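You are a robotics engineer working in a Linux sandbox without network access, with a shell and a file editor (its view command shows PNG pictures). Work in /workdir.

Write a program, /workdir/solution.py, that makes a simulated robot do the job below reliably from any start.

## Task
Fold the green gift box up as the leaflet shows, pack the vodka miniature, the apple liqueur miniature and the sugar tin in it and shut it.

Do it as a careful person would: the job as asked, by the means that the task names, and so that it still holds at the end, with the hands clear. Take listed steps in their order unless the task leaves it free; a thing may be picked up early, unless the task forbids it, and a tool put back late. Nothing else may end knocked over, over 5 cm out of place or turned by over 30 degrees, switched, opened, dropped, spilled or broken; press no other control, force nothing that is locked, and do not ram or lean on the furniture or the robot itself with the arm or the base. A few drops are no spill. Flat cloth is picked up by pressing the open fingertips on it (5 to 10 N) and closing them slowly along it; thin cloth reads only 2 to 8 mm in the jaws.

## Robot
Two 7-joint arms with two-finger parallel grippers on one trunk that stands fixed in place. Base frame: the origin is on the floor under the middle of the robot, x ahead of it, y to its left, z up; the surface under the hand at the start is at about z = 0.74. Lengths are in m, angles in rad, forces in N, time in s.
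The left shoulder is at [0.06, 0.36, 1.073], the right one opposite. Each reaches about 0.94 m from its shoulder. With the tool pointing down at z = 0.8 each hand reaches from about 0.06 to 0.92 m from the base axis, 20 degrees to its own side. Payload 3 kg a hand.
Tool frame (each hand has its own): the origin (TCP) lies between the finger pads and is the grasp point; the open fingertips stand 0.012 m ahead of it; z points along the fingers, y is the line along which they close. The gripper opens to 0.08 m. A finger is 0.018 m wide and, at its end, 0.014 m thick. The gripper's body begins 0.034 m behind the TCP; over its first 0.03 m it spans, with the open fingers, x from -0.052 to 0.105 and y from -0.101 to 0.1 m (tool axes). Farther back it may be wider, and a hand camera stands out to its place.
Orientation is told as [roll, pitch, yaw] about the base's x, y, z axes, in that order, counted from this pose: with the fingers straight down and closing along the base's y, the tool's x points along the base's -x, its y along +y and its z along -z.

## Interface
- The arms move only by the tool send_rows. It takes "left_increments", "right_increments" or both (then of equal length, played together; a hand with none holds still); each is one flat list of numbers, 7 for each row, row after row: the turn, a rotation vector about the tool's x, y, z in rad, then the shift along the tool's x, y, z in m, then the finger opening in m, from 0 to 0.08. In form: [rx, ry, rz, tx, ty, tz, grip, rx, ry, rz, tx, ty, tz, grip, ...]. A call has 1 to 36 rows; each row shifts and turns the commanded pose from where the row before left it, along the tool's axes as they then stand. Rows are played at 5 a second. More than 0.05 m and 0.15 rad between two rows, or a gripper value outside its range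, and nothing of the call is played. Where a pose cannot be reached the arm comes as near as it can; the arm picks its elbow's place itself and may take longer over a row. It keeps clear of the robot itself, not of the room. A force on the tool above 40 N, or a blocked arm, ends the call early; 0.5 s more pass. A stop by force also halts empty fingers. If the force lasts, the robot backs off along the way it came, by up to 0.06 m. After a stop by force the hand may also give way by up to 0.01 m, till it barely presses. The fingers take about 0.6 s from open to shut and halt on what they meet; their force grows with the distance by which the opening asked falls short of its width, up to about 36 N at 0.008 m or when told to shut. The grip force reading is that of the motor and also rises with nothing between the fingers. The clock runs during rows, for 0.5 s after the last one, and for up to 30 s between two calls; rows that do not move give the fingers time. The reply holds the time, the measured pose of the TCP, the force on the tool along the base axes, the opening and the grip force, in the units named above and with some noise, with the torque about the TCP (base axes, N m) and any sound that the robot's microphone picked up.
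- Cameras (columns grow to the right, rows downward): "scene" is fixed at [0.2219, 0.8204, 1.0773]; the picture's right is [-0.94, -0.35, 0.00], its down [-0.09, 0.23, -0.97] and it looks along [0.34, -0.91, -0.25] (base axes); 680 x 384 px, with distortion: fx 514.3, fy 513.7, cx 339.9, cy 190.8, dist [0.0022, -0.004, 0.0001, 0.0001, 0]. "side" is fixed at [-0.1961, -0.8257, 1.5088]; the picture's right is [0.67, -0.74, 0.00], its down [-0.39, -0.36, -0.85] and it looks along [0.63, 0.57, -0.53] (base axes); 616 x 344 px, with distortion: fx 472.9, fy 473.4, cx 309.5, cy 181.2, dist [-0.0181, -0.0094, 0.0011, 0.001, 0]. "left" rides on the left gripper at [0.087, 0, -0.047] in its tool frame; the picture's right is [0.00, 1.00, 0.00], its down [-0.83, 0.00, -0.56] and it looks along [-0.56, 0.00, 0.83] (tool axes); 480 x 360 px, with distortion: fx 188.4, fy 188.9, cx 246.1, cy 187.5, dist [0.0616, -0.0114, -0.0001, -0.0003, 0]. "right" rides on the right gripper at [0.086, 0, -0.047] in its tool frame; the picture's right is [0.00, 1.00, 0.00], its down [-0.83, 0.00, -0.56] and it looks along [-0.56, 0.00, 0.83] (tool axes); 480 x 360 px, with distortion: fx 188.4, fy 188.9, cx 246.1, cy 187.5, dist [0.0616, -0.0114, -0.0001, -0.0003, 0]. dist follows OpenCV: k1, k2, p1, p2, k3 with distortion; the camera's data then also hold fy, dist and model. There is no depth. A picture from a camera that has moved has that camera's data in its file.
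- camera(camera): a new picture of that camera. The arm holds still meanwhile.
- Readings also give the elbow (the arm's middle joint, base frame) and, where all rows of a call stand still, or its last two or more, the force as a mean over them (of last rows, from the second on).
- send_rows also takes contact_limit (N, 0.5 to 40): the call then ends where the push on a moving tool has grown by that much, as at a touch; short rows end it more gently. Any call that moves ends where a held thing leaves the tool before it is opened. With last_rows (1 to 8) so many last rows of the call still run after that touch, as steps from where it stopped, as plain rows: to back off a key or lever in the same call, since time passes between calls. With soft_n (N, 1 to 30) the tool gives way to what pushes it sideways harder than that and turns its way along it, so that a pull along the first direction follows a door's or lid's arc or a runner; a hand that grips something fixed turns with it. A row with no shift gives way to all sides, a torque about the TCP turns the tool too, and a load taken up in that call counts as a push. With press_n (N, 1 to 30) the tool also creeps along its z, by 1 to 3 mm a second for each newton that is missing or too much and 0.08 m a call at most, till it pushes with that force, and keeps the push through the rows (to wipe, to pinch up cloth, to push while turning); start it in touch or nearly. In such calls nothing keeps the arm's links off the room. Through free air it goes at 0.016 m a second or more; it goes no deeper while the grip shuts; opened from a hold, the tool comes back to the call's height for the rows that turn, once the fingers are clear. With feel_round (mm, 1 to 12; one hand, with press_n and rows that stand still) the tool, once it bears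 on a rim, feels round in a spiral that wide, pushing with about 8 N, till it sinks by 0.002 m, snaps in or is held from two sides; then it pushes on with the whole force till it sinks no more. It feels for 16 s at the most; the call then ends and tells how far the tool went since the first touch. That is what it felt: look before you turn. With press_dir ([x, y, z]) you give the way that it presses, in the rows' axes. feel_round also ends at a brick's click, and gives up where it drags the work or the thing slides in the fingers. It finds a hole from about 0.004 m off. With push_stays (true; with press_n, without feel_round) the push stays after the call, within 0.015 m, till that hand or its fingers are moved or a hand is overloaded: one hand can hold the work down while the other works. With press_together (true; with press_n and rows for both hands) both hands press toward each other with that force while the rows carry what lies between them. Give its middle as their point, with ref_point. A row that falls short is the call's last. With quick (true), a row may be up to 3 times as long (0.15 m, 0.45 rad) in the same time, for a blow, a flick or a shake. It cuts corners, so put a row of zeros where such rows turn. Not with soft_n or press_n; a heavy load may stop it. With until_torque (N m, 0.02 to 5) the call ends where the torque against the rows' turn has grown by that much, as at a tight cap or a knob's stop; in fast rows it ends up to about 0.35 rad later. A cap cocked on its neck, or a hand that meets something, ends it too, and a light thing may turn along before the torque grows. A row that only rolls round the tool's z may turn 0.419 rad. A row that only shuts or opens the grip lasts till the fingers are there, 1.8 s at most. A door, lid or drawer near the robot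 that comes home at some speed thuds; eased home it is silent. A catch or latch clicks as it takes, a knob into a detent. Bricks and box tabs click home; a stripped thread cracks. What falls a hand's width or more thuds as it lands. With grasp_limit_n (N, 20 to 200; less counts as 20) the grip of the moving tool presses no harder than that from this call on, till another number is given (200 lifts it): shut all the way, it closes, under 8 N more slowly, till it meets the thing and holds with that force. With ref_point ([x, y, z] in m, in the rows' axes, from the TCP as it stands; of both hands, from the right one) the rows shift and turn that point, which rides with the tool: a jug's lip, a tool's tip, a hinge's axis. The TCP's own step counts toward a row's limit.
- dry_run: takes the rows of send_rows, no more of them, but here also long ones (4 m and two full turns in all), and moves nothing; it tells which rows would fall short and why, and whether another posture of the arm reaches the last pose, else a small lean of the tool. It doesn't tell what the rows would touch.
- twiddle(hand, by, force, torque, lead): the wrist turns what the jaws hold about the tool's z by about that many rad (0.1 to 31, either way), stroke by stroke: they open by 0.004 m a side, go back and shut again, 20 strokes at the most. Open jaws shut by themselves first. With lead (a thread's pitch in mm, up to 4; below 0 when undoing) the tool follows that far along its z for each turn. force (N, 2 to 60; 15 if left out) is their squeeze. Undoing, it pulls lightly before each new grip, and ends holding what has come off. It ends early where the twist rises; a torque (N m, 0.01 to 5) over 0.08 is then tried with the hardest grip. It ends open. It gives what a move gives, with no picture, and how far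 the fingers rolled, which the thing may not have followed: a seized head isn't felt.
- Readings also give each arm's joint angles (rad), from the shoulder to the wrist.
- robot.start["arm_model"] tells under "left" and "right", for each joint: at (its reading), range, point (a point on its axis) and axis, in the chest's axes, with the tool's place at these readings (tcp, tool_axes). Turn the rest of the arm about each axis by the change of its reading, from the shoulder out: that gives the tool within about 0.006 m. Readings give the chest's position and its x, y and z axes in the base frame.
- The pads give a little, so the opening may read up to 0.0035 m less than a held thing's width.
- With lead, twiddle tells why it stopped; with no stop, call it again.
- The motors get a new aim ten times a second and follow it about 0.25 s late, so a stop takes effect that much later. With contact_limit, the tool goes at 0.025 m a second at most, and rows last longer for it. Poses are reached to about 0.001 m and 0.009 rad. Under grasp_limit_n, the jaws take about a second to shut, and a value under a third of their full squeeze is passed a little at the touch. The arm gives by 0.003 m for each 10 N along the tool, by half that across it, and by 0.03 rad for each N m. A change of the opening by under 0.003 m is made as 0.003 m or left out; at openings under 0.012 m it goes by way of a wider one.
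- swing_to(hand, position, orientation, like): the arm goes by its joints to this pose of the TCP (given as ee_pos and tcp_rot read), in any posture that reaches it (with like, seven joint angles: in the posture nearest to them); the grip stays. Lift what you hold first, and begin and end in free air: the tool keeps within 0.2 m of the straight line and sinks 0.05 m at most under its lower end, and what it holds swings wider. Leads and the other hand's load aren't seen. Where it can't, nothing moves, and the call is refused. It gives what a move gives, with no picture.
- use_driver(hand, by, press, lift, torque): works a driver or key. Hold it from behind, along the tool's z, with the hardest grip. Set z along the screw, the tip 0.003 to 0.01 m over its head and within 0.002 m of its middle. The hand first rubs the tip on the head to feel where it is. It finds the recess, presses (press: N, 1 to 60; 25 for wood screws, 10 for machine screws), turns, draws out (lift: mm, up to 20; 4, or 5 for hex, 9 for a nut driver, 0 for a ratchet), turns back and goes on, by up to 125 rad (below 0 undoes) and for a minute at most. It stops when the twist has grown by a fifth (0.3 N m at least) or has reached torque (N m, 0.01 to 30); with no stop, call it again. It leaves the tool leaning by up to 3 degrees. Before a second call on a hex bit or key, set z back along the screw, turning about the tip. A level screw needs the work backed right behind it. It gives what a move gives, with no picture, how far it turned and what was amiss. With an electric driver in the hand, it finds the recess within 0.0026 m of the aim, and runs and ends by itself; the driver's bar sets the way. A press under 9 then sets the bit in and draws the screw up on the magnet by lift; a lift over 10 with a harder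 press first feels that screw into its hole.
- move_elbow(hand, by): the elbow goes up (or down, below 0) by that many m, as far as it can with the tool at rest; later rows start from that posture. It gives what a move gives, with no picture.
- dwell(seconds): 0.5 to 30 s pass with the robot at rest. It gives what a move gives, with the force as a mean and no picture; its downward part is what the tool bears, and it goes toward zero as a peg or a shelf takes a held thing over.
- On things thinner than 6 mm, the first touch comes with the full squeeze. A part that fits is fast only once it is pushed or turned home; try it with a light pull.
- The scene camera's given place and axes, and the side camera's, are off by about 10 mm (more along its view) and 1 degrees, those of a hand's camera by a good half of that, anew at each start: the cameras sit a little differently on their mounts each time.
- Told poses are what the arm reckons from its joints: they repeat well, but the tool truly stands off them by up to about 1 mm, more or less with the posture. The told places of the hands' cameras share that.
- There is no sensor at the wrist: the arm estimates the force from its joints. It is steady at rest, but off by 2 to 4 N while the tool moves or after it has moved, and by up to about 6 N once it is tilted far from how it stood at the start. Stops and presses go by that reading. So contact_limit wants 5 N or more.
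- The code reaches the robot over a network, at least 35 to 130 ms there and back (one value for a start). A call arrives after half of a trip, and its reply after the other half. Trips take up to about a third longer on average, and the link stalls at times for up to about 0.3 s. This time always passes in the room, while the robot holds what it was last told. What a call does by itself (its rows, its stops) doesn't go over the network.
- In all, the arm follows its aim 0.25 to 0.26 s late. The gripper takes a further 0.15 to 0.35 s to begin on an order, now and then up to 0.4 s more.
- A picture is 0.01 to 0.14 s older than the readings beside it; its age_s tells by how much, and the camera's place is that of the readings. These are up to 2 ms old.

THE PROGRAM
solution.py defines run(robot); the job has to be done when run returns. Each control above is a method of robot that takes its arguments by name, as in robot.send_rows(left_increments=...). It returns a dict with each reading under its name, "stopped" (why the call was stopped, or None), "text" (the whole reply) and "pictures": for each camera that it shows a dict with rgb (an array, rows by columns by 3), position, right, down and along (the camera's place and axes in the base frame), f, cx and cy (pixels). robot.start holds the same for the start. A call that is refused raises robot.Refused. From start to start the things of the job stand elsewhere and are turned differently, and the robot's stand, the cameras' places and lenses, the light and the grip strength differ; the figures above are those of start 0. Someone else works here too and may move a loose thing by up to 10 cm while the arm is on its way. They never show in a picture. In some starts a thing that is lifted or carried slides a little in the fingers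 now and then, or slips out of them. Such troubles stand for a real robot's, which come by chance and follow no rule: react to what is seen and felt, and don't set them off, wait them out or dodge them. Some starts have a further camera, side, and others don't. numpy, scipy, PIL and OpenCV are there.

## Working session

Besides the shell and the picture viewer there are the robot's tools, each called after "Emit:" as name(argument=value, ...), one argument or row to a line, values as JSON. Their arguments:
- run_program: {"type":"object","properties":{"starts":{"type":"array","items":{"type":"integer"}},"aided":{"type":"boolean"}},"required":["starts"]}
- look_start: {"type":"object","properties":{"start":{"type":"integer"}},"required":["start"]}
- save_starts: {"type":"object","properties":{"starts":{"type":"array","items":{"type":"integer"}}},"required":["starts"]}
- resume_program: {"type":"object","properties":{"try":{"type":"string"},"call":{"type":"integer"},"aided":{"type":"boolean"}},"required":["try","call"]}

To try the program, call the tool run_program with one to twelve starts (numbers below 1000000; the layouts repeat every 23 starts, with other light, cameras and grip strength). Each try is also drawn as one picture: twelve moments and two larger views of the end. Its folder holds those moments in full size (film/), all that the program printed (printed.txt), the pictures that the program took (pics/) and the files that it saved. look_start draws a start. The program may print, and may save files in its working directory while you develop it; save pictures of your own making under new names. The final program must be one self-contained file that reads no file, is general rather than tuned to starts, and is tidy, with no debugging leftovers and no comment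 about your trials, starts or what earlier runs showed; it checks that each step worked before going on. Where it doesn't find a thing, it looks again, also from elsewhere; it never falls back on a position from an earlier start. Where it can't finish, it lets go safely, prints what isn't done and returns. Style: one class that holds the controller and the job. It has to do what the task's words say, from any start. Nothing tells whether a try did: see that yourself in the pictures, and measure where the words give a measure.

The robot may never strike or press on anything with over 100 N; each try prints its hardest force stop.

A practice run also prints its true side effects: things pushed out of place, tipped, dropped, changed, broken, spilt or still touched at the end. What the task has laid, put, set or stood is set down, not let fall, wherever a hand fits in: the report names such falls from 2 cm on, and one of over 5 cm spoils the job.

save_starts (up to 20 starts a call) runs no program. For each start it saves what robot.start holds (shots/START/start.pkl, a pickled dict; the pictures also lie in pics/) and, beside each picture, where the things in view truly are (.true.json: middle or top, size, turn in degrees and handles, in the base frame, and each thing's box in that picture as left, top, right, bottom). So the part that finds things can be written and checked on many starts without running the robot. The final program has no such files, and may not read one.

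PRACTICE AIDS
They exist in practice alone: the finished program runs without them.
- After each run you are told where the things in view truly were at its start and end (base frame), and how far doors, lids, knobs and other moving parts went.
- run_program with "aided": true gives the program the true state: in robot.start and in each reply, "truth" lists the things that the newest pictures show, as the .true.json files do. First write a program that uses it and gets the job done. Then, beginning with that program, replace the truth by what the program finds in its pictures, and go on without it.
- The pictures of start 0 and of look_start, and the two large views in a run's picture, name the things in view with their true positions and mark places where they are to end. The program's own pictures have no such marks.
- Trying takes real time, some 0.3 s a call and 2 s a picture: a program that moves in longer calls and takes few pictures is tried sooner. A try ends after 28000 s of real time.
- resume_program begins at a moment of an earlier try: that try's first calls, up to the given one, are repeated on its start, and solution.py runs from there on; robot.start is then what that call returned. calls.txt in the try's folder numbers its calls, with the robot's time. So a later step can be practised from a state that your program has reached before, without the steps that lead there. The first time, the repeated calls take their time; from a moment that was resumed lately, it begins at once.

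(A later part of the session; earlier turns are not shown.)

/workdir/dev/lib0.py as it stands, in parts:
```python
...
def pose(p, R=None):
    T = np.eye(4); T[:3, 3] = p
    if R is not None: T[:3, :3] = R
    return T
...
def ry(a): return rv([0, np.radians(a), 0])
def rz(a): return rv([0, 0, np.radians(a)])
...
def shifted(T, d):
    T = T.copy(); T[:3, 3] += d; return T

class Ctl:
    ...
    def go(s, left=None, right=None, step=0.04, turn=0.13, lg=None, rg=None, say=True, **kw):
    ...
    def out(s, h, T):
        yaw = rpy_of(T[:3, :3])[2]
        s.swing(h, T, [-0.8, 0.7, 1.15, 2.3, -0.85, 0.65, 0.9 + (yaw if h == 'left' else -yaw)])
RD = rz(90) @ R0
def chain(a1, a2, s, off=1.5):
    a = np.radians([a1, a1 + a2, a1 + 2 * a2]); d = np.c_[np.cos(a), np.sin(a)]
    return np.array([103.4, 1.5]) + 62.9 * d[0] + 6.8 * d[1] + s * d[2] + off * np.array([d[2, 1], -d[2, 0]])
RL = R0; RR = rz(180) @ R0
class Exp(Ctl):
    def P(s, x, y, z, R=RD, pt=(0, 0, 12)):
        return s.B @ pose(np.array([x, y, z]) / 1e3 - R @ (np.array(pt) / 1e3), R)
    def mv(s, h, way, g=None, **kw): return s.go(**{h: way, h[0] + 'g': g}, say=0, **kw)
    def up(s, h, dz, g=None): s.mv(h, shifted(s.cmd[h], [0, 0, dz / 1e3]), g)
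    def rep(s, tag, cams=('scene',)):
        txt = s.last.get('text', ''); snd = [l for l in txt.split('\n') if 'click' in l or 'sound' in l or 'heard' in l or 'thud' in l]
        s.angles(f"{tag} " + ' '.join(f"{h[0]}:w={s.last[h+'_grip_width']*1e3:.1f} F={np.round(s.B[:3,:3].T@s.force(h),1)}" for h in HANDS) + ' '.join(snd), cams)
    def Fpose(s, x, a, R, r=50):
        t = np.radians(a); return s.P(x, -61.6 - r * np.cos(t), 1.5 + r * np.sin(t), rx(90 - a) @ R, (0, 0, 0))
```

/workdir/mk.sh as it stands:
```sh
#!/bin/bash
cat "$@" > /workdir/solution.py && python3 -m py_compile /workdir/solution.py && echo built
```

```bash
cd /workdir && tail -20 runs/035_start22/calls.txt | cut -c1-200; cat dev/fake.py; cat dev/geo.py
```

```text
25 40.0 s send_rows
26 40.1 s camera
27 44.3 s send_rows
28 44.3 s camera
29 47.2 s send_rows
30 47.2 s camera
31 48.8 s send_rows
32 52.0 s send_rows
33 53.0 s swing_to
34 54.8 s swing_to
35 57.6 s send_rows
36 59.0 s send_rows
37 59.0 s camera
38 61.6 s send_rows
39 61.6 s camera
40 64.4 s send_rows
41 68.6 s send_rows
42 68.7 s camera
43 71.8 s send_rows
44 71.9 s camera
"""Kinematic stand-in for the robot: reports reach errors and arm-arm distance."""
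import sys, pickle, json, glob, importlib.util, io, contextlib
sys.path.insert(0, '/workdir/dev')
from geo import *
from lib0 import rpy_of, rv
class Fake:
    class Refused(Exception): pass
    def __init__(s, n):
        s.start = pickle.load(open(f'/workdir/shots/{n}/start.pkl', 'rb'))
        s.things = sum([json.load(open(f))['things'] for f in glob.glob(f'/workdir/shots/{n}/pics/*.true.json')], [])
        s.start['truth'] = s.things
        s.q = {h: np.array(s.start[h + '_joint angles']) for h in ('left', 'right')}
        s.T = {h: pose(s.start[h + '_ee_pos'], rot_of(s.start[h + '_tcp_rot'])) for h in s.q}
        s.w = {h: .08 for h in s.q}; s.t = 0; s.n = 0; s.log = []
    def rep(s):
        o = {'clock': round(s.t, 1), 'stopped': None, 'text': '', 'truth': s.things}
        for h in s.q:
            o.update({h + '_ee_pos': s.T[h][:3, 3].copy(), h + '_tcp_rot': rpy_of(s.T[h][:3, :3]), h + '_ft_force': np.zeros(3), h + '_torque': np.zeros(3), h + '_grip_width': s.w[h], h + '_gripper_force': 0., h + '_joint angles': s.q[h], h + '_elbow': frames(h, s.q[h])[3][:3, 3]})
        return o
    def send_rows(s, left_increments=None, right_increments=None, **kw):
        rows = {h: np.reshape(v, (-1, 7)) for h, v in (('left', left_increments), ('right', right_increments)) if v is not None}
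        s.n += 1; worst = 0; near = (999,); low = (999,)
        for i in range(len(next(iter(rows.values())))):
            for h, r in rows.items():
                r = r[i]; assert np.linalg.norm(r[:3]) <= .1501 and np.linalg.norm(r[3:6]) <= .05 and 0 <= r[6] <= .08, r
                s.T[h] = s.T[h] @ pose(r[3:6], rv(r[:3])); s.w[h] = r[6]
                s.q[h], e = ik(h, s.T[h], s.q[h]); worst = max(worst, e)
            A = {h: arm_parts(h, s.q[h], s.w[h]) for h in s.q}
            near = min(near, nearest(A['left'], A['right'])[0])
            low = min([low] + [(round(float(V[:, 2].min() - .74) * 1e3, 1), h, k) for h in A for k, V in A[h].items() if k[0] != 'f'])
            s.t += .2
        s.t += .6
        if worst > .002 or near[0] < 15 or low[0] < 15: s.log.append(f'call {s.n}: reach err {worst*1e3:.0f} near {near} low {low}')
        return s.rep()
    def camera(s, camera):
        s.n += 1; return {'pictures': {camera: s.start['pictures'].get(camera)}, 'truth': s.things}
    def move_elbow(s, hand, by):
        q = s.q[hand]; z0 = frames(hand, q)[3][2, 3]; sg = 1 if hand == 'left' else -1
        for _ in range(200):
            F = frames(hand, q)
            if abs(F[3][2, 3] - z0) >= abs(by): break
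            n = np.linalg.svd(jac(hand, F))[2][-1] * .02
            if (frames(hand, q + n)[3][1, 3] - F[3][1, 3]) * sg * by > 0: n = -n
            q, e = ik(hand, s.T[hand], q + n)
        s.q[hand] = q; s.n += 1; s.log.append(f'elbow {hand} {np.round(q,2)} {np.round(F[3][:3,3],2)}'); return s.rep()
    def swing_to(s, hand, position, orientation, like=None):
        s.T[hand] = pose(position, rot_of(orientation)); s.q[hand], e = ik(hand, s.T[hand], like, 100); s.n += 1
        if e > .002: s.log.append(f'swing {hand} err {e}')
        return s.rep()
    def dwell(s, seconds): s.n += 1; return s.rep()
if __name__ == '__main__':
    spec = importlib.util.spec_from_file_location('sol', '/workdir/solution.py'); m = importlib.util.module_from_spec(spec); spec.loader.exec_module(m)
    for n in sys.argv[1:]:
        f = Fake(int(n))
        with contextlib.redirect_stdout(io.StringIO()): m.run(f)
        print(n, 'calls', f.n, 't %.0f' % f.t); print('\n'.join('   ' + l for l in f.log[:8]))
"""Offline geometry: Panda FK/IK, convex hulls of arm, hand and box, distances."""
import numpy as np, itertools, cv2
from scipy.optimize import nnls
from scipy.spatial import ConvexHull
from scipy.spatial.transform import Rotation as Rot
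import sys; sys.path.insert(0, '/workdir/dev')
from lib0 import pose, rx, ry, rz, R0, logR, lerp, shifted, rot_of
DH = [(0, .333, 0), (0, 0, -90), (0, .316, 90), (.0825, 0, 90), (-.0825, .384, -90), (0, 0, 90), (.088, 0, 90)]
LO = np.array([-2.862, -1.728, -2.862, 0.105, -2.862, -0.576, -3.648]); HI = np.array([2.862, 1.728, 2.862, 3.037, 2.862, 3.124, 2.077])
def std(h, r):
    s = 1 if h == 'right' else -1
    return np.array([s * r[0], r[1], s * r[2], -r[3], s * r[4], np.pi - r[5], s * r[6] + np.pi / 4])
_RX = {a: rx(a) for a in (0, 90, -90)}
def frames(h, r):
    T = pose([0.06, 0.36 if h == 'left' else -0.36, 0.74]); out = []
    for (a, d, al), q in zip(DH, std(h, r)):
        c, s = np.cos(q), np.sin(q)
        T = T @ pose(np.array([a, 0, 0]) + _RX[al] @ [0, 0, d], _RX[al] @ np.array([[c, -s, 0], [s, c, 0], [0, 0, 1]])); out.append(T)
    out.append(T @ TOOL)
    return out
TOOL = pose([0, 0, 0.207], rz(135))
def jac(h, F):
    s = 1 if h == 'right' else -1
    sg = [s, 1, s, -1, s, -1, s]
    z = np.array([F[i][:3, 2] * sg[i] for i in range(7)]); p = np.array([F[i][:3, 3] for i in range(7)])
    return np.vstack([np.cross(z, F[7][:3, 3] - p).T, z.T])
HOME = np.array([0.15, 0.0, 0.1, 2.2, 0, 0.9, 0.25])
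def ik(h, T, r=None, n=30):
    r = HOME.copy() if r is None else np.array(r, float)
    for _ in range(n):
        F = frames(h, r); e = np.r_[T[:3, 3] - F[7][:3, 3], logR(T[:3, :3] @ F[7][:3, :3].T)]
        if np.abs(e).max() < 1e-4: break
        J = jac(h, F); free = np.ones(7)
        for _k in range(3):
            Jf = J * free; d = Jf.T @ np.linalg.solve(Jf @ Jf.T + 1e-4 * np.eye(6), e)
            d *= min(1, 0.3 / np.abs(d).max()); bad = ((r + d < LO) | (r + d > HI)) & (free > 0)
            if not bad.any(): break
            free[bad] = 0
        r = np.clip(r + d, LO, HI)
    return r, float(np.linalg.norm(e[:3]) + 0.1 * np.linalg.norm(e[3:]))
def track(h, T, r=None):
    r = HOME.copy() if r is None else r; A = frames(h, r)[7]
    k = int(max(np.linalg.norm(T[:3, 3] - A[:3, 3]) / .04, np.linalg.norm(logR(A[:3, :3].T @ T[:3, :3])) / .15)) + 1
    for i in range(k): r, e = ik(h, lerp(A, T, (i + 1) / k), r)
    return r, e
def box8(x, y, z): return np.array(list(itertools.product(x, y, z)), float)
def cyl(c, ax, r, a, b, n=12):
    t = np.arange(n) * 2 * np.pi / n; u = np.eye(3)[(ax + 1) % 3]; v = np.eye(3)[(ax + 2) % 3]
    return np.vstack([np.array(c) + np.eye(3)[ax] * s + r * (np.cos(t)[:, None] * u + np.sin(t)[:, None] * v) for s in (a, b)])
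def hand_parts(w):
    w = w * 500; P = {}
    for s, nm in ((1, 'f+'), (-1, 'f-')):
        P[nm] = np.vstack([box8([-9, 9], [s * w, s * (w + 14)], [12, -8]), box8([-10.5, 10.5], [s * w, s * (w + 26)], [-30, -42])])
    P['body'] = np.vstack([box8([-19, 19], [-101, 100], [-34]), box8([-27, 27], [-104, 100], [-70]), box8([-31.6, 31.6], [-100, 90], [-100]), box8([-15, 15], [-104, 0], [-122])])
    P['bbox'] = box8([-52, -31], [-20, 20], [-90, -44])
    P['cam'] = box8([-13, 13], [-13, 13], [-13, 13]) @ ry(-34).T + [92, 0, -58]
    P['stick'] = np.vstack([box8([30], [-5, 5], [-90, -100]), box8([90], [-5, 5], [-58, -68])])
    P['l7'] = np.vstack([cyl([0, 0, 0], 2, 44, -100, -155), box8([-34, 34], [88], [-105, -125])])
    return {k: v / 1e3 for k, v in P.items()}
LINK = {3: np.vstack([cyl([0, 0, 0], 2, 55, -50, 110), cyl([-82.5, 0, 0], 1, 55, 80, 124)]),
        4: [np.vstack([cyl([0, 0, 0], 2, 55, -265, -200), cyl([0, 70, 0], 2, 35, -160, -150)]), np.vstack([cyl([0, 75, 0], 2, 33, -160, -150), cyl([0, 0, 0], 1, 50, 42, 120)])],
        5: np.vstack([cyl([0, 0, 0], 2, 47, -44, 56), cyl([88, 0, 0], 1, 44, -51, 82)])}
FLIP = {'left': -1, 'right': 1}
def tf(T, V): return V @ T[:3, :3].T + T[:3, 3]
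def hand_at(T, w): return {k: tf(T, v) for k, v in hand_parts(w).items()}
def arm_parts(h, r, w):
    F = frames(h, r); P = hand_at(F[7], w)
    m = FLIP[h]
    P['l4'] = tf(F[3], LINK[3] * [1, 1, m] / 1e3); P['l5a'] = tf(F[4], LINK[4][0] * [1, m, 1] / 1e3); P['l5b'] = tf(F[4], LINK[4][1] * [1, m, 1] / 1e3); P['l6'] = tf(F[5], LINK[5] * [1, 1, m] / 1e3)
    return P
def dist(A, B):
    c = A.mean(0); M = np.zeros((5, len(A) + len(B)))
    M[:3, :len(A)] = (A - c).T; M[:3, len(A):] = -(B - c).T; M[3, :len(A)] = 30; M[4, len(A):] = 30
    x, res = nnls(M, np.array([0, 0, 0, 30., 30.]), maxiter=2000)
    return res
def nearest(PA, PB, k=1, skip=()):
    out = []
    for a, A in PA.items():
        for b, B in PB.items():
            if (a, b) in skip: continue
            gap = np.linalg.norm(np.maximum(0, np.maximum(A.min(0) - B.max(0), B.min(0) - A.max(0))))
            out.append((gap, a, b))
    out.sort(); res = []
    for g, a, b in out:
        if len(res) >= k and g > sorted(res)[k - 1][0] / 1e3: break
        res.append((round(dist(PA[a], PB[b]) * 1e3, 1), a, b))
    return sorted(res)[:k]
def mirror(p): return [(-x, y) for x, y in p]
def rect(x0, x1, y0, y1): return [(x0, y0), (x1, y0), (x1, y1), (x0, y1)]
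# name: (parent, hinge point, hinge axis, outline)
PANELS = {'base': (None, None, None, rect(-103.4, 103.4, -61.6, 61.6)),
          'F': ('base', (0, -61.6), (-1, 0), rect(-100, 100, -124.3, -61.6)), 'B': ('base', (0, 61.6), (1, 0), rect(-100, 100, 61.6, 124.6)),
          'lid': ('B', (0, 124.6), (1, 0), rect(-92, 92, 124.6, 243.9)), 'tuck': ('lid', (0, 243.9), (1, 0), [(-90, 243.9), (90, 243.9), (90, 282), (84, 295), (72, 300), (-72, 300), (-84, 295), (-90, 282)])}
for s, n in ((1, 'r'), (-1, 'l')):
    m = (lambda p: p) if s > 0 else mirror
    ear = [(100, 65), (157.5, 66), (157.5, 107), (132, 121), (100, 122.5)]
    PANELS[n + 'be'] = ('B', (s * 100, 0), (0, -s), m(ear)); PANELS[n + 'fe'] = ('F', (s * 100, 0), (0, -s), m([(x, -y) for x, y in ear]))
    PANELS[n + 'o'] = ('base', (s * 103.4, 0), (0, -s), m(rect(103.4, 166.3, -63.5, 63.5)))
    PANELS[n + 't'] = (n + 'o', (s * 166.3, 0), (0, -s), m(rect(166.3, 173.1, -60, 60)))
    PANELS[n + 'i'] = (n + 't', (s * 173.1, 0), (0, -s), m([(173.1, -59.5), (234, -55.5), (234, 55.5), (173.1, 59.5)]))
    PANELS[n + 'w'] = ('lid', (s * 92, 0), (0, -s), m([(92, 126.5), (100, 127), (112, 133.3), (125.3, 146), (146.5, 178), (146.5, 222), (92, 240)]))
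def box_frames(B, ang):
    F = {}
    for n, (par, p, a, _) in PANELS.items():
        if par is None: F[n] = B; continue
        R = Rot.from_rotvec(np.array([a[0], a[1], 0.]) * np.radians(ang.get(n, 0))).as_matrix(); p = np.array([p[0], p[1], 1.5]) / 1e3
        F[n] = F[par] @ pose(p - R @ p, R)
    return F
def box_parts(B, ang):
    F = box_frames(B, ang)
    return {n: tf(F[n], np.array([(x, y, z) for x, y in PANELS[n][3] for z in (0, 3)]) / 1e3) for n in PANELS}
def draw(parts, cam, img, colour=None):
    """parts: list of (vertices, colour); cam: function points -> (u, v, depth)."""
    faces = []
    for V, col in parts:
        H = ConvexHull(V, qhull_options='QJ'); u, v, d = cam(V)
        for f, eq in zip(H.simplices, H.equations):
            faces.append((np.c_[u[f], v[f], d[f]], np.array(col) * (0.55 + 0.45 * abs(eq[:3] @ [0.3, 0.45, 0.84]))))
    Z = np.full(img.shape[:2], 1e9)
    for t, col in faces:
        x0, y0 = np.maximum(np.floor(t[:, :2].min(0)).astype(int), 0); x1, y1 = np.minimum(np.ceil(t[:, :2].max(0)).astype(int) + 1, img.shape[1::-1])
        M = np.c_[t[:, :2], np.ones(3)]
        if x1 <= x0 or y1 <= y0 or abs(np.linalg.det(M)) < 1e-3: continue
        X, Y = np.meshgrid(np.arange(x0, x1), np.arange(y0, y1)); b = np.stack([X, Y, np.ones_like(X)], -1) @ np.linalg.inv(M)
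        z = b @ t[:, 2]; m = (b >= -1e-6).all(-1) & (z < Z[y0:y1, x0:x1])
        Z[y0:y1, x0:x1][m] = z[m]; img[y0:y1, x0:x1][m] = col
    return img
def ortho(parts, centre, az, el, scale=1000, size=(420, 420)):
    f = -np.array([np.cos(np.radians(el)) * np.cos(np.radians(az)), np.cos(np.radians(el)) * np.sin(np.radians(az)), np.sin(np.radians(el))])
    r = np.array([-np.sin(np.radians(az)), np.cos(np.radians(az)), 0]); dn = np.cross(f, r)
    return draw(parts, lambda V: ((V - centre) @ r * scale + size[0] / 2, (V - centre) @ dn * scale + size[1] / 2, (V - centre) @ f), np.full((size[1], size[0], 3), 245, np.uint8))
```

View /workdir/runs/035_start22/film.png

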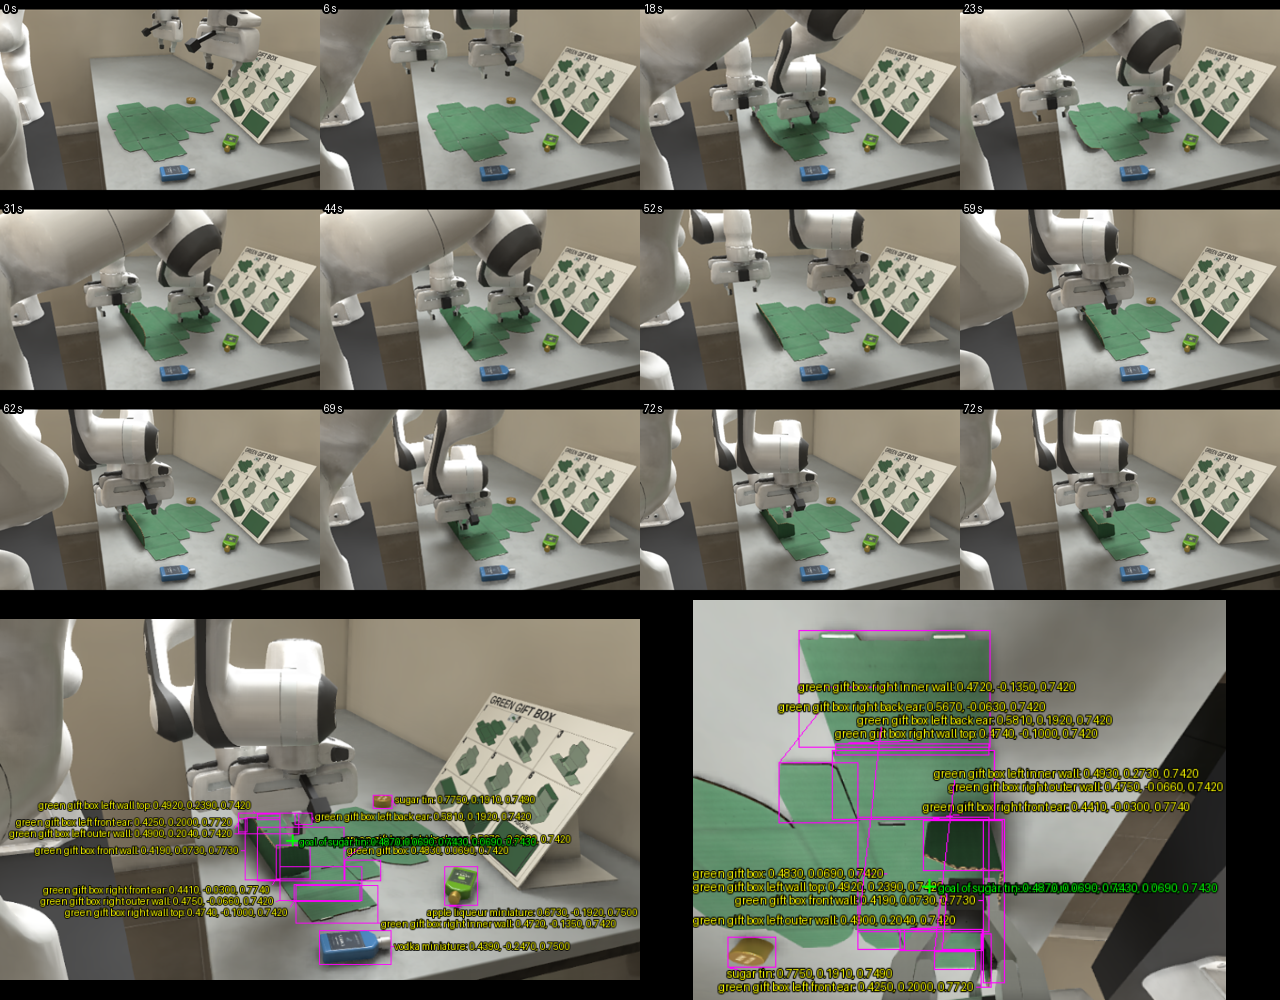

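```bash
cd /workdir
cat > dev/e16.py <<'EOF'
def run(robot):
    c = Exp(robot); P = c.P; c.B = pose([0.483, 0.069, 0.74], rz(-93.5))
    c.mv('left', None, .05); c.up('left', 80); c.rep('free')
    W = 38; pt = (0, W / 2 + 14, 12)
    RH = ry(-10) @ RL
    c.out('right', P(245, 0, 140, RD, pt)); c.out('left', P(-40, 150, 120, RH))
    c.go(left=[P(-40, 150, 6, RH, (9, 0, 12))], right=[P(243, 0, 8, RD, pt)], lg=.08, rg=W / 1e3, say=0)
    c.mv('left', P(-40, 150, -4.5, RH, (9, 0, 12)), step=.003); c.rep('held')
    b = c.truth['green gift box']; c.B[:2, 3] = b['centre'][:2]
    c.go(right=[P(240, 0, 1, RD, pt), P(230., 0, 1, RD, pt)], step=0.003, say=0); c.rep('pre', ('right',))
    way = []
    for a in (2, 5, 10, 20, 30, 40, 50):
        x, z = chain(a, 0.4 * a, 60.9, 0); way.append(P(x - np.interp(a, [0, 30], [4, 2.5]), 0, z - np.interp(a, [0, 40], [.5, 4]), RD, pt))
    c.go(right=way[:3], step=0.004, say=0); c.rep('10', ('right',)); c.go(right=way[3:], step=0.012, say=0); c.rep('50', ('right', 'scene'))
    c.go(right=P(225, 0, 100, RD, pt), say=0); c.rep('off', ('right', 'scene'))
EOF
./mk.sh dev/lib0.py dev/e16.py && python3 dev/fake.py 22
```

```text
built
22 calls 18 t 18
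```

Emit:
resume_program(
  try="035_start22",
  call=44,
  aided=true,
)

```text
start 22: the program ran to its end; ended at 95 s after 18 calls; force stops 0; side effects: gift box back is still touched; gift box lid is still touched; picture: runs/036_start22/film.png
truly, at the start (base frame, m): green gift box middle [0.477, 0.067, 0.741], turned -93.0 degrees; vodka miniature middle [0.439, -0.247, 0.75], turned -108.0 degrees; green gift box inside top [0.481, 0.067, 0.743], turned -93.0 degrees; apple liqueur miniature middle [0.673, -0.192, 0.75], turned 126.0 degrees; sugar tin middle [0.775, 0.191, 0.749], turned -144.0 degrees; green gift box left lid wing middle [0.669, 0.171, 0.741], turned to 0.0 degrees (shut 90.0, open 0.0); green gift box left back ear middle [0.576, 0.189, 0.741], turned to 0.0 degrees (shut 90.0, open 0.0); green gift box lid middle [0.661, 0.056, 0.741], turned to -0.0 degrees (shut 90.0, open 0.0); green gift box back wall middle [0.57, 0.061, 0.741], turned to -0.0 degrees (shut 90.0, open 0.0); green gift box right inner wall middle [0.465, -0.137, 0.741], turned to 0.0 degrees (shut 90.0, open 0.0); green gift box left outer wall middle [0.485, 0.202, 0.741], turned to 0.0 degrees (shut 90.0, open 0.0); green gift box left wall top middle [0.487, 0.236, 0.741], turned to 0.0 degrees (shut 90.0, open 0.0); green gift box right back ear middle [0.561, -0.066, 0.741], turned to 0.0 degrees (shut 90.0, open 0.0); green gift box left inner wall middle [0.489, 0.271, 0.741], turned to 0.0 degrees (shut 90.0, open 0.0); green gift box right wall top middle [0.467, -0.103, 0.741], turned to 0.0 degrees (shut 90.0, open 0.0); green gift box tuck flap middle [0.749, 0.051, 0.741], turned to -0.0 degrees (shut 90.0, open 0.0)
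truly, at the end (base frame, m): green gift box middle [0.484, 0.07, 0.742], turned -93.0 degrees; vodka miniature middle [0.354, -0.226, 0.75], turned -106.0 degrees; green gift box inside top [0.488, 0.07, 0.743], turned -93.0 degrees; apple liqueur miniature middle [0.673, -0.192, 0.75], turned 126.0 degrees; sugar tin middle [0.775, 0.191, 0.749], turned -144.0 degrees; green gift box lid middle [0.668, 0.059, 0.741], turned to 0.0 degrees (shut 90.0, open 0.0); green gift box back wall middle [0.577, 0.064, 0.741], turned to -0.0 degrees (shut 90.0, open 0.0); green gift box left lid wing middle [0.676, 0.174, 0.742], turned to 0.2 degrees (shut 90.0, open 0.0); green gift box left back ear middle [0.583, 0.192, 0.742], turned to 0.2 degrees (shut 90.0, open 0.0); green gift box right inner wall middle [0.472, -0.134, 0.747], turned to -1.6 degrees (shut 90.0, open 0.0); green gift box tuck flap middle [0.756, 0.054, 0.742], turned to 0.0 degrees (shut 90.0, open 0.0); green gift box right wall top middle [0.474, -0.1, 0.745], turned to 2.4 degrees (shut 90.0, open 0.0); green gift box right lid wing middle [0.662, -0.056, 0.742], turned to 0.0 degrees (shut 90.0, open 0.0); green gift box right outer wall middle [0.476, -0.065, 0.743], turned to 2.5 degrees (shut 90.0, open 0.0); green gift box right back ear middle [0.568, -0.063, 0.742], turned to 0.0 degrees (shut 90.0, open 0.0); green gift box right front ear middle [0.433, -0.029, 0.779], turned to 86.0 degrees (shut 90.0, open 0.0)
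truly, parts that move: green gift box left lid wing turns from 90 (shut) to 0 (open) degrees: 0 at the start, 0 to 0.2 on the way, 0.2 at the end; green gift box left back ear turns from 90 (shut) to 0 (open) degrees: 0 at the start, 0 to 0.2 on the way, 0.2 at the end; green gift box lid turns from 90 (shut) to 0 (open) degrees: -0 at the start, -0 to -0 on the way, 0 at the end; green gift box back wall turns from 90 (shut) to 0 (open) degrees: -0 at the start, -0 to 0.1 on the way, -0 at the end; green gift box right inner wall turns from 90 (shut) to 0 (open) degrees: 0 at the start, -1.6 to 6.1 on the way, -1.6 at the end; green gift box left outer wall turns from 90 (shut) to 0 (open) degrees: 0 at the start, 0 to 0.2 on the way, 0.2 at the end; green gift box left wall top turns from 90 (shut) to 0 (open) degrees: 0 at the start, 0 to 0 on the way, 0 at the end; green gift box right back ear turns from 90 (shut) to 0 (open) degrees: 0 at the start, 0 to 0 on the way, 0 at the end
free l:w=49.4 F=[-0.3 -0.5 -2.5] r:w=0.0 F=[-1.2  0.6 -0.6] t=75.6 [0.483, 0.069, 0.741] -93.0 0 {'left front ear': -0.9, 'front wall': 72.2, 'right front ear': 86.0}
held l:w=79.4 F=[-2.9 -5.6 17.5] r:w=38.0 F=[ 0.7 -0.3 -0.6] t=84.0 [0.483, 0.069, 0.742] -93.0 0 {'right front ear': 86.0}
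pre l:w=79.4 F=[-3.2 -3.6 16.6] r:w=36.9 F=[ 4.7 -1.6  0.6] t=86.0 [0.484, 0.07, 0.742] -93.0 0 {'right front ear': 86.0}
10 l:w=79.4 F=[-2.9 -2.  15.3] r:w=37.2 F=[ 1.8 -2.3 -1.3] t=88.7 [0.484, 0.07, 0.742] -93.0 0 {'right front ear': 86.0, 'right outer wall': 7.1, 'right wall top': 6.6, 'right inner wall': 6.1}
50 l:w=79.4 F=[-3.4 -2.4 15.8] r:w=38.0 F=[ 0.5 -1.4 -1.2] t=92.3 [0.484, 0.07, 0.742] -93.0 0 {'right front ear': 86.0, 'right outer wall': 2.5, 'right wall top': 2.4, 'right inner wall': -1.6}
off l:w=79.4 F=[-3.4 -2.7 16.3] r:w=38.0 F=[ 0.1  1.3 -2.6] t=94.8 [0.484, 0.07, 0.742] -93.0 0 {'right front ear': 86.0, 'right outer wall': 2.5, 'right wall top': 2.4, 'right inner wall': -1.6}
```

```bash
cd /workdir
cat > dev/e17.py <<'EOF'
def run(robot):
    c = Exp(robot); P = c.P; c.B = pose([0.483, 0.069, 0.74], rz(-93.5))
    c.mv('left', None, .05); c.mv('left', [c.Fpose(-80, 75, RL, 75), c.Fpose(-25, 75, RL, 75), c.Fpose(-25, 75, RL)]); c.mv('left', None, 0.)
    c.mv('left', [c.Fpose(-25, a, RL) for a in (80, 86)], step=.01); c.rep('86')
    RT = ry(25) @ RR; pt = (-9, 0, 12)
    c.mv('right', [P(200, -20, 120, RR), P(245, -20, 60, RT, pt)], 0.)
    c.up('left', 28); c.rep('lifted', ('scene', 'right'))
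    c.mv('right', [P(245, -20, 10, RT, pt), P(226, -20, 10, RT, pt)], step=.015); c.rep('under', ('scene', 'right'))
    c.mv('left', c.Fpose(-25, 86, RL), step=.01); c.rep('down', ('scene', 'right'))
    def at(a):
        x, z = chain(a, 0.4 * a, 60.9, 1.5); return P(x - 15 * np.sin(np.radians(25)), -20, z - 15 * np.cos(np.radians(25)), RT, pt)
    for lo, hi in ((12, 30), (30, 50), (50, 62)):
        c.mv('right', [at(a) for a in np.linspace(lo, hi, 4)], step=.012); c.rep(hi, ('scene', 'right'))
    c.mv('right', [at(a) for a in np.linspace(60, 22, 5)], step=.025); c.rep('rest', ('scene', 'right'))
EOF
./mk.sh dev/lib0.py dev/e17.py && python3 dev/fake.py 22
```

```text
built
22 calls 27 t 32
   call 10: reach err 0 near (145.4, 'l7', 'l5b') low (12.9, 'right', 'cam')
   call 13: reach err 0 near (146.8, 'l7', 'l5b') low (12.9, 'right', 'cam')
```

Emit:
resume_program(
  try="035_start22",
  call=44,
  aided=true,
)

```text
start 22: the program ran to its end; ended at 101 s after 27 calls; force stops 0; side effects: gift box front is still touched; picture: runs/037_start22/film.png
truly, at the start (base frame, m): green gift box middle [0.477, 0.067, 0.741], turned -93.0 degrees; vodka miniature middle [0.439, -0.247, 0.75], turned -108.0 degrees; green gift box inside top [0.481, 0.067, 0.743], turned -93.0 degrees; apple liqueur miniature middle [0.673, -0.192, 0.75], turned 126.0 degrees; sugar tin middle [0.775, 0.191, 0.749], turned -144.0 degrees; green gift box left lid wing middle [0.669, 0.171, 0.741], turned to 0.0 degrees (shut 90.0, open 0.0); green gift box left back ear middle [0.576, 0.189, 0.741], turned to 0.0 degrees (shut 90.0, open 0.0); green gift box lid middle [0.661, 0.056, 0.741], turned to -0.0 degrees (shut 90.0, open 0.0); green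 gift box back wall middle [0.57, 0.061, 0.741], turned to -0.0 degrees (shut 90.0, open 0.0); green gift box right inner wall middle [0.465, -0.137, 0.741], turned to 0.0 degrees (shut 90.0, open 0.0); green gift box left outer wall middle [0.485, 0.202, 0.741], turned to 0.0 degrees (shut 90.0, open 0.0); green gift box left wall top middle [0.487, 0.236, 0.741], turned to 0.0 degrees (shut 90.0, open 0.0); green gift box right back ear middle [0.561, -0.066, 0.741], turned to 0.0 degrees (shut 90.0, open 0.0); green gift box left inner wall middle [0.489, 0.271, 0.741], turned to 0.0 degrees (shut 90.0, open 0.0); green gift box right wall top middle [0.467, -0.103, 0.741], turned to 0.0 degrees (shut 90.0, open 0.0); green gift box tuck flap middle [0.749, 0.051, 0.741], turned to -0.0 degrees (shut 90.0, open 0.0)
truly, at the end (base frame, m): green gift box middle [0.483, 0.069, 0.742], turned -93.0 degrees; vodka miniature middle [0.439, -0.247, 0.75], turned -108.0 degrees; green gift box inside top [0.487, 0.068, 0.743], turned -93.0 degrees; apple liqueur miniature middle [0.673, -0.192, 0.75], turned 126.0 degrees; sugar tin middle [0.775, 0.191, 0.749], turned -144.0 degrees; green gift box front wall middle [0.42, 0.072, 0.773], turned to 86.0 degrees (shut 90.0, open 0.0); green gift box right inner wall middle [0.473, -0.111, 0.807], turned to 1.4 degrees (shut 90.0, open 0.0); green gift box right wall top middle [0.475, -0.086, 0.784], turned to 1.3 degrees (shut 90.0, open 0.0); green gift box left front ear middle [0.427, 0.2, 0.772], turned to -0.9 degrees (shut 90.0, open 0.0); green gift box right outer wall middle [0.476, -0.059, 0.762], turned to 39.3 degrees (shut 90.0, open 0.0); green gift box right front ear middle [0.441, -0.031, 0.774],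 turned to 86.0 degrees (shut 90.0, open 0.0); green gift box left outer wall middle [0.491, 0.203, 0.742], turned to 0.2 degrees (shut 90.0, open 0.0); green gift box right back ear middle [0.568, -0.064, 0.742], turned to 0.3 degrees (shut 90.0, open 0.0); green gift box left wall top middle [0.493, 0.238, 0.742], turned to 0.0 degrees (shut 90.0, open 0.0); green gift box back wall middle [0.576, 0.063, 0.742], turned to -0.0 degrees (shut 90.0, open 0.0); green gift box left back ear middle [0.582, 0.191, 0.742], turned to 0.2 degrees (shut 90.0, open 0.0)
truly, parts that move: green gift box left lid wing turns from 90 (shut) to 0 (open) degrees: 0 at the start, 0 to 0 on the way, 0 at the end; green gift box left back ear turns from 90 (shut) to 0 (open) degrees: 0 at the start, 0 to 0.2 on the way, 0.2 at the end; green gift box lid turns from 90 (shut) to 0 (open) degrees: -0 at the start, -0 to -0 on the way, -0 at the end; green gift box back wall turns from 90 (shut) to 0 (open) degrees: -0 at the start, -0 to 1.3 on the way, -0 at the end; green gift box right inner wall turns from 90 (shut) to 0 (open) degrees: 0 at the start, 0 to 11.2 on the way, 1.4 at the end; green gift box left outer wall turns from 90 (shut) to 0 (open) degrees: 0 at the start, 0 to 0.2 on the way, 0.2 at the end; green gift box left wall top turns from 90 (shut) to 0 (open) degrees: 0 at the start, 0 to 0 on the way, 0 at the end; green gift box right back ear turns from 90 (shut) to 0 (open) degrees: 0 at the start, 0 to 0.3 on the way, 0.3 at the end
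86 l:w=3.0 F=[ 0.  -0.7 -0.6] r:w=0.0 F=[-1.8  0.1  0.6] t=80.2 [0.483, 0.068, 0.742] -93.0 0 {'left front ear': -0.9, 'front wall': 85.9, 'right front ear': 86.0}
lifted l:w=3.0 F=[-0.3  0.1 -3.4] r:w=0.0 F=[-2.2 -1.1 -2.5] t=85.1 [0.483, 0.069, 0.764] -93.0 5 {'left front ear': -0.9, 'front wall': 80.8, 'right front ear': 86.0, 'back wall': 0.8}
under l:w=3.0 F=[-4.5 -0.1 -2.6] r:w=0.0 F=[ 3.1  0.3 -1.4] t=87.7 [0.483, 0.071, 0.763] -93.0 6 {'left front ear': -0.9, 'front wall': 80.6, 'right front ear': 86.0, 'right outer wall': 1.0, 'back wall': 1.3}
down l:w=3.0 F=[-1.  -0.1 -0.2] r:w=0.0 F=[ 0.1 -1.7 -2.2] t=89.6 [0.484, 0.069, 0.742] -93.0 0 {'left front ear': -0.9, 'front wall': 86.0, 'right front ear': 86.0, 'right outer wall': 6.7, 'right wall top': 4.9, 'right inner wall': 4.4}
30 l:w=3.0 F=[-0.9 -0.2 -0.6] r:w=0.0 F=[ 1.6 -1.2 -1.9] t=92.5 [0.484, 0.069, 0.742] -93.0 0 {'left front ear': -0.9, 'front wall': 86.0, 'right front ear': 86.0, 'right outer wall': 30.3, 'right wall top': 12.0, 'right inner wall': 11.1}
50 l:w=3.0 F=[-0.4 -0.   0.2] r:w=0.0 F=[ 0.7  1.  -3.4] t=95.4 [0.483, 0.069, 0.742] -93.0 0 {'left front ear': -0.9, 'front wall': 86.0, 'right front ear': 86.0, 'right outer wall': 64.5, 'right wall top': 7.5, 'right inner wall': 6.6}
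62 l:w=3.0 F=[-0.5  0.1  1.1] r:w=0.0 F=[-0.5 -1.3 -0.7] t=97.9 [0.483, 0.069, 0.742] -93.0 0 {'left front ear': -0.9, 'front wall': 86.0, 'right front ear': 88.8, 'right outer wall': 84.4, 'right wall top': 6.6, 'right inner wall': 5.8}
rest l:w=3.0 F=[0.4 0.1 0.1] r:w=0.0 F=[-1.2  0.1 -1.5] t=101.0 [0.483, 0.069, 0.742] -93.0 0 {'left front ear': -0.9, 'front wall': 86.0, 'right front ear': 86.0, 'right outer wall': 39.3, 'right wall top': 1.3, 'right inner wall': 1.4}
```

```bash
cd /workdir
tail -3 runs/037_start22/calls.txt
cat > dev/e18.py <<'EOF'
def run(robot):
    c = Exp(robot); P = c.P; c.B = pose([0.483, 0.069, 0.74], rz(-93.5))
    W = 38; pt = (0, W / 2 + 14, 12); RH = ry(-15) @ RL
    c.mv('right', [shifted(c.cmd['right'], c.B[:3, :3] @ [.03, 0, 0]), P(250, 0, 150, RR)])
    c.mv('left', None, .05); c.up('left', 80)
    c.out('right', P(235, 0, 140, RD, pt)); c.out('left', P(-50, 160, 120, RH))
    c.go(left=[P(-50, 160, 6, RH, (9, 0, 12))], right=[P(215, 0, 68, RD, pt)], lg=.08, rg=W / 1e3, say=0)
    c.mv('left', P(-50, 160, -4.5, RH, (9, 0, 12)), step=.003); c.rep('held', ('scene', 'right'))
    def at(a1, a2, s=43):
        x, z = chain(a1, a2, s); return P(max(x, chain(a1, a2, 61)[0]), 0, z, RD, pt)
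    for seg in (((40, 3), (55, 6), (70, 10), (84, 15)), ((88, 25), (90, 35), (90, 45))):
        c.go(right=[at(*a) for a in seg], step=0.012, say=0); c.rep(seg[-1], ('scene', 'right'))
    for seg in ((50, 55, 60), (65, 70), (75, 80)):
        way = []; g = []
        for a2 in seg:
            x, z = chain(90, a2, 29 + (a2 - 45) / 5); w = 109 - x; g.append(w / 1e3); way.append(P(x, 0, z, RD, (0, w / 2, 12)))
        c.go(right=way, rg=g, step=0.004, say=0); c.rep(a2, ('scene', 'right'))
    c.go(right=P(100, 0, 26, RD), rg=0.010, say=0); c.go(right=[c.cmd['right']] * 3, say=0); c.rep('shut', ('scene', 'right')); print(c.last['text'][-200:])
    c.go(rg=0.05, say=0); c.go(right=P(110, 0, 180, RD), say=0); c.rep('free', ('scene', 'right'))
EOF
./mk.sh dev/lib0.py dev/e18.py && python3 dev/fake.py 22
```

```text
69 101.0 s send_rows
70 101.1 s camera
71 101.2 s camera
built
22 calls 32 t 29
```

Emit:
resume_program(
  try="037_start22",
  call=71,
  aided=true,
)

```text
start 22: the program crashed; ended at 127 s after 20 calls; force stops 1, the hardest at 46 N; side effects: gift box back is still touched; gift box lid is still touched; gift box right inner is still touched; picture: runs/038_start22/film.png
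truly, at the start (base frame, m): green gift box middle [0.477, 0.067, 0.741], turned -93.0 degrees; vodka miniature middle [0.439, -0.247, 0.75], turned -108.0 degrees; green gift box inside top [0.481, 0.067, 0.743], turned -93.0 degrees; apple liqueur miniature middle [0.673, -0.192, 0.75], turned 126.0 degrees; sugar tin middle [0.775, 0.191, 0.749], turned -144.0 degrees; green gift box left lid wing middle [0.669, 0.171, 0.741], turned to 0.0 degrees (shut 90.0, open 0.0); green gift box left back ear middle [0.576, 0.189, 0.741], turned to 0.0 degrees (shut 90.0, open 0.0); green gift box lid middle [0.661, 0.056, 0.741], turned to -0.0 degrees (shut 90.0, open 0.0); green gift box back wall middle [0.57, 0.061, 0.741], turned to -0.0 degrees (shut 90.0, open 0.0); green gift box right inner wall middle [0.465, -0.137, 0.741], turned to 0.0 degrees (shut 90.0, open 0.0); green gift box left outer wall middle [0.485, 0.202, 0.741], turned to 0.0 degrees (shut 90.0, open 0.0); green gift box left wall top middle [0.487, 0.236, 0.741], turned to 0.0 degrees (shut 90.0, open 0.0); green gift box right back ear middle [0.561, -0.066, 0.741], turned to 0.0 degrees (shut 90.0, open 0.0); green gift box left inner wall middle [0.489, 0.271, 0.741], turned to 0.0 degrees (shut 90.0, open 0.0); green gift box right wall top middle [0.467, -0.103, 0.741], turned to 0.0 degrees (shut 90.0, open 0.0); green gift box tuck flap middle [0.749, 0.051, 0.741], turned to -0.0 degrees (shut 90.0, open 0.0)
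truly, at the end (base frame, m): green gift box middle [0.485, 0.069, 0.741], turned -93.0 degrees; vodka miniature middle [0.439, -0.247, 0.75], turned -108.0 degrees; green gift box inside top [0.489, 0.069, 0.743], turned -93.0 degrees; apple liqueur miniature middle [0.673, -0.192, 0.75], turned 126.0 degrees; sugar tin middle [0.775, 0.191, 0.749], turned -144.0 degrees; green gift box right wall top middle [0.48, -0.023, 0.807], turned to 29.5 degrees (shut 90.0, open 0.0); green gift box right inner wall middle [0.481, 0.009, 0.802], turned to 66.7 degrees (shut 90.0, open 0.0); green gift box right outer wall middle [0.479, -0.03, 0.773], turned to 98.1 degrees (shut 90.0, open 0.0); green gift box lid middle [0.669, 0.058, 0.741], turned to 0.0 degrees (shut 90.0, open 0.0); green gift box right front ear middle [0.431, -0.017, 0.779], turned to 113.4 degrees (shut 90.0, open 0.0); green gift box left lid wing middle [0.677, 0.173, 0.742], turned to 0.2 degrees (shut 90.0, open 0.0); green gift box back wall middle [0.578, 0.063, 0.741], turned to -0.0 degrees (shut 90.0, open 0.0); green gift box left back ear middle [0.584, 0.191, 0.742], turned to 0.2 degrees (shut 90.0, open 0.0); green gift box front wall middle [0.413, 0.073, 0.771], turned to 69.7 degrees (shut 90.0, open 0.0); green gift box tuck flap middle [0.757, 0.053, 0.742], turned to 0.0 degrees (shut 90.0, open 0.0); green gift box right back ear middle [0.569, -0.064, 0.742], turned to 0.3 degrees (shut 90.0, open 0.0)
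truly, parts that move: green gift box left lid wing turns from 90 (shut) to 0 (open) degrees: 0 at the start, 0 to 0.2 on the way, 0.2 at the end; green gift box left back ear turns from 90 (shut) to 0 (open) degrees: 0 at the start, 0 to 0.2 on the way, 0.2 at the end; green gift box lid turns from 90 (shut) to 0 (open) degrees: -0 at the start, -0 to 0.2 on the way, 0 at the end; green gift box back wall turns from 90 (shut) to 0 (open) degrees: -0 at the start, -0 to 1.3 on the way, -0 at the end; green gift box right inner wall turns from 90 (shut) to 0 (open) degrees: 0 at the start, 0 to 69.7 on the way, 66.7 at the end; green gift box left outer wall turns from 90 (shut) to 0 (open) degrees: 0 at the start, 0 to 0.2 on the way, 0.2 at the end; green gift box left wall top turns from 90 (shut) to 0 (open) degrees: 0 at the start, 0 to 0 on the way, 0 at the end; green gift box right back ear turns from 90 (shut) to 0 (open) degrees: 0 at the start, 0 to 0.3 on the way, 0.3 at the end
held l:w=80.2 F=[-0.9 -3.2 17.1] r:w=38.0 F=[ 0.1  2.  -0.5] t=116.3 [0.484, 0.069, 0.742] -93.0 0 {'right inner wall': 1.4, 'right wall top': 1.3, 'right outer wall': 39.2, 'right front ear': 86.0}
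(84, 15) l:w=80.2 F=[-1.1 -2.9 16.4] r:w=37.6 F=[ 1.8  0.8 -2. ] t=120.2 [0.484, 0.069, 0.742] -93.0 0 {'right inner wall': 5.7, 'right wall top': 6.5, 'right outer wall': 91.9, 'right front ear': 95.1}
(90, 45) l:w=80.2 F=[-0.8 -3.  16.6] r:w=38.4 F=[-2.4  1.6  4.3] t=122.7 [0.484, 0.069, 0.741] -93.0 0 {'front wall': 69.9, 'right inner wall': 31.0, 'right wall top': 45.3, 'right outer wall': 97.0, 'right front ear': 114.2}
60 l:w=80.2 F=[-1.  -2.3 16.4] r:w=39.5 F=[ 4.6 -1.2 22.7] t=124.8 [0.484, 0.069, 0.741] -93.0 0 {'front wall': 70.0, 'right inner wall': 69.7, 'right wall top': 28.0, 'right outer wall': 98.9, 'right front ear': 114.5}
stopped in row 5 (right hand): the force on the tool passed its limit at 46 N (the readings are from after the stop); the commanded pose is now the measured one
STOP t=126.5 [0.485, 0.069, 0.741] -93.0 0 {'front wall': 69.7, 'right inner wall': 66.7, 'right wall top': 29.4, 'right outer wall': 98.1, 'right front ear': 113.3}
force
```

```bash
cd /workdir && ls runs/038_start22/pics && python3 dev/tools.py last 'pics/*.png' 3 520 2 9
```

```text
092_right.json
092_right.png
102_scene.json
102_scene.png
103_right.json
103_right.png
105_scene.json
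105_scene.png
106_right.json
106_right.png
108_scene.json
108_scene.png
109_right.json
109_right.png
111_scene.json
111_scene.png
112_right.json
112_right.png
114_scene.json
114_scene.png
/workdir/runs/038_start22 10
```

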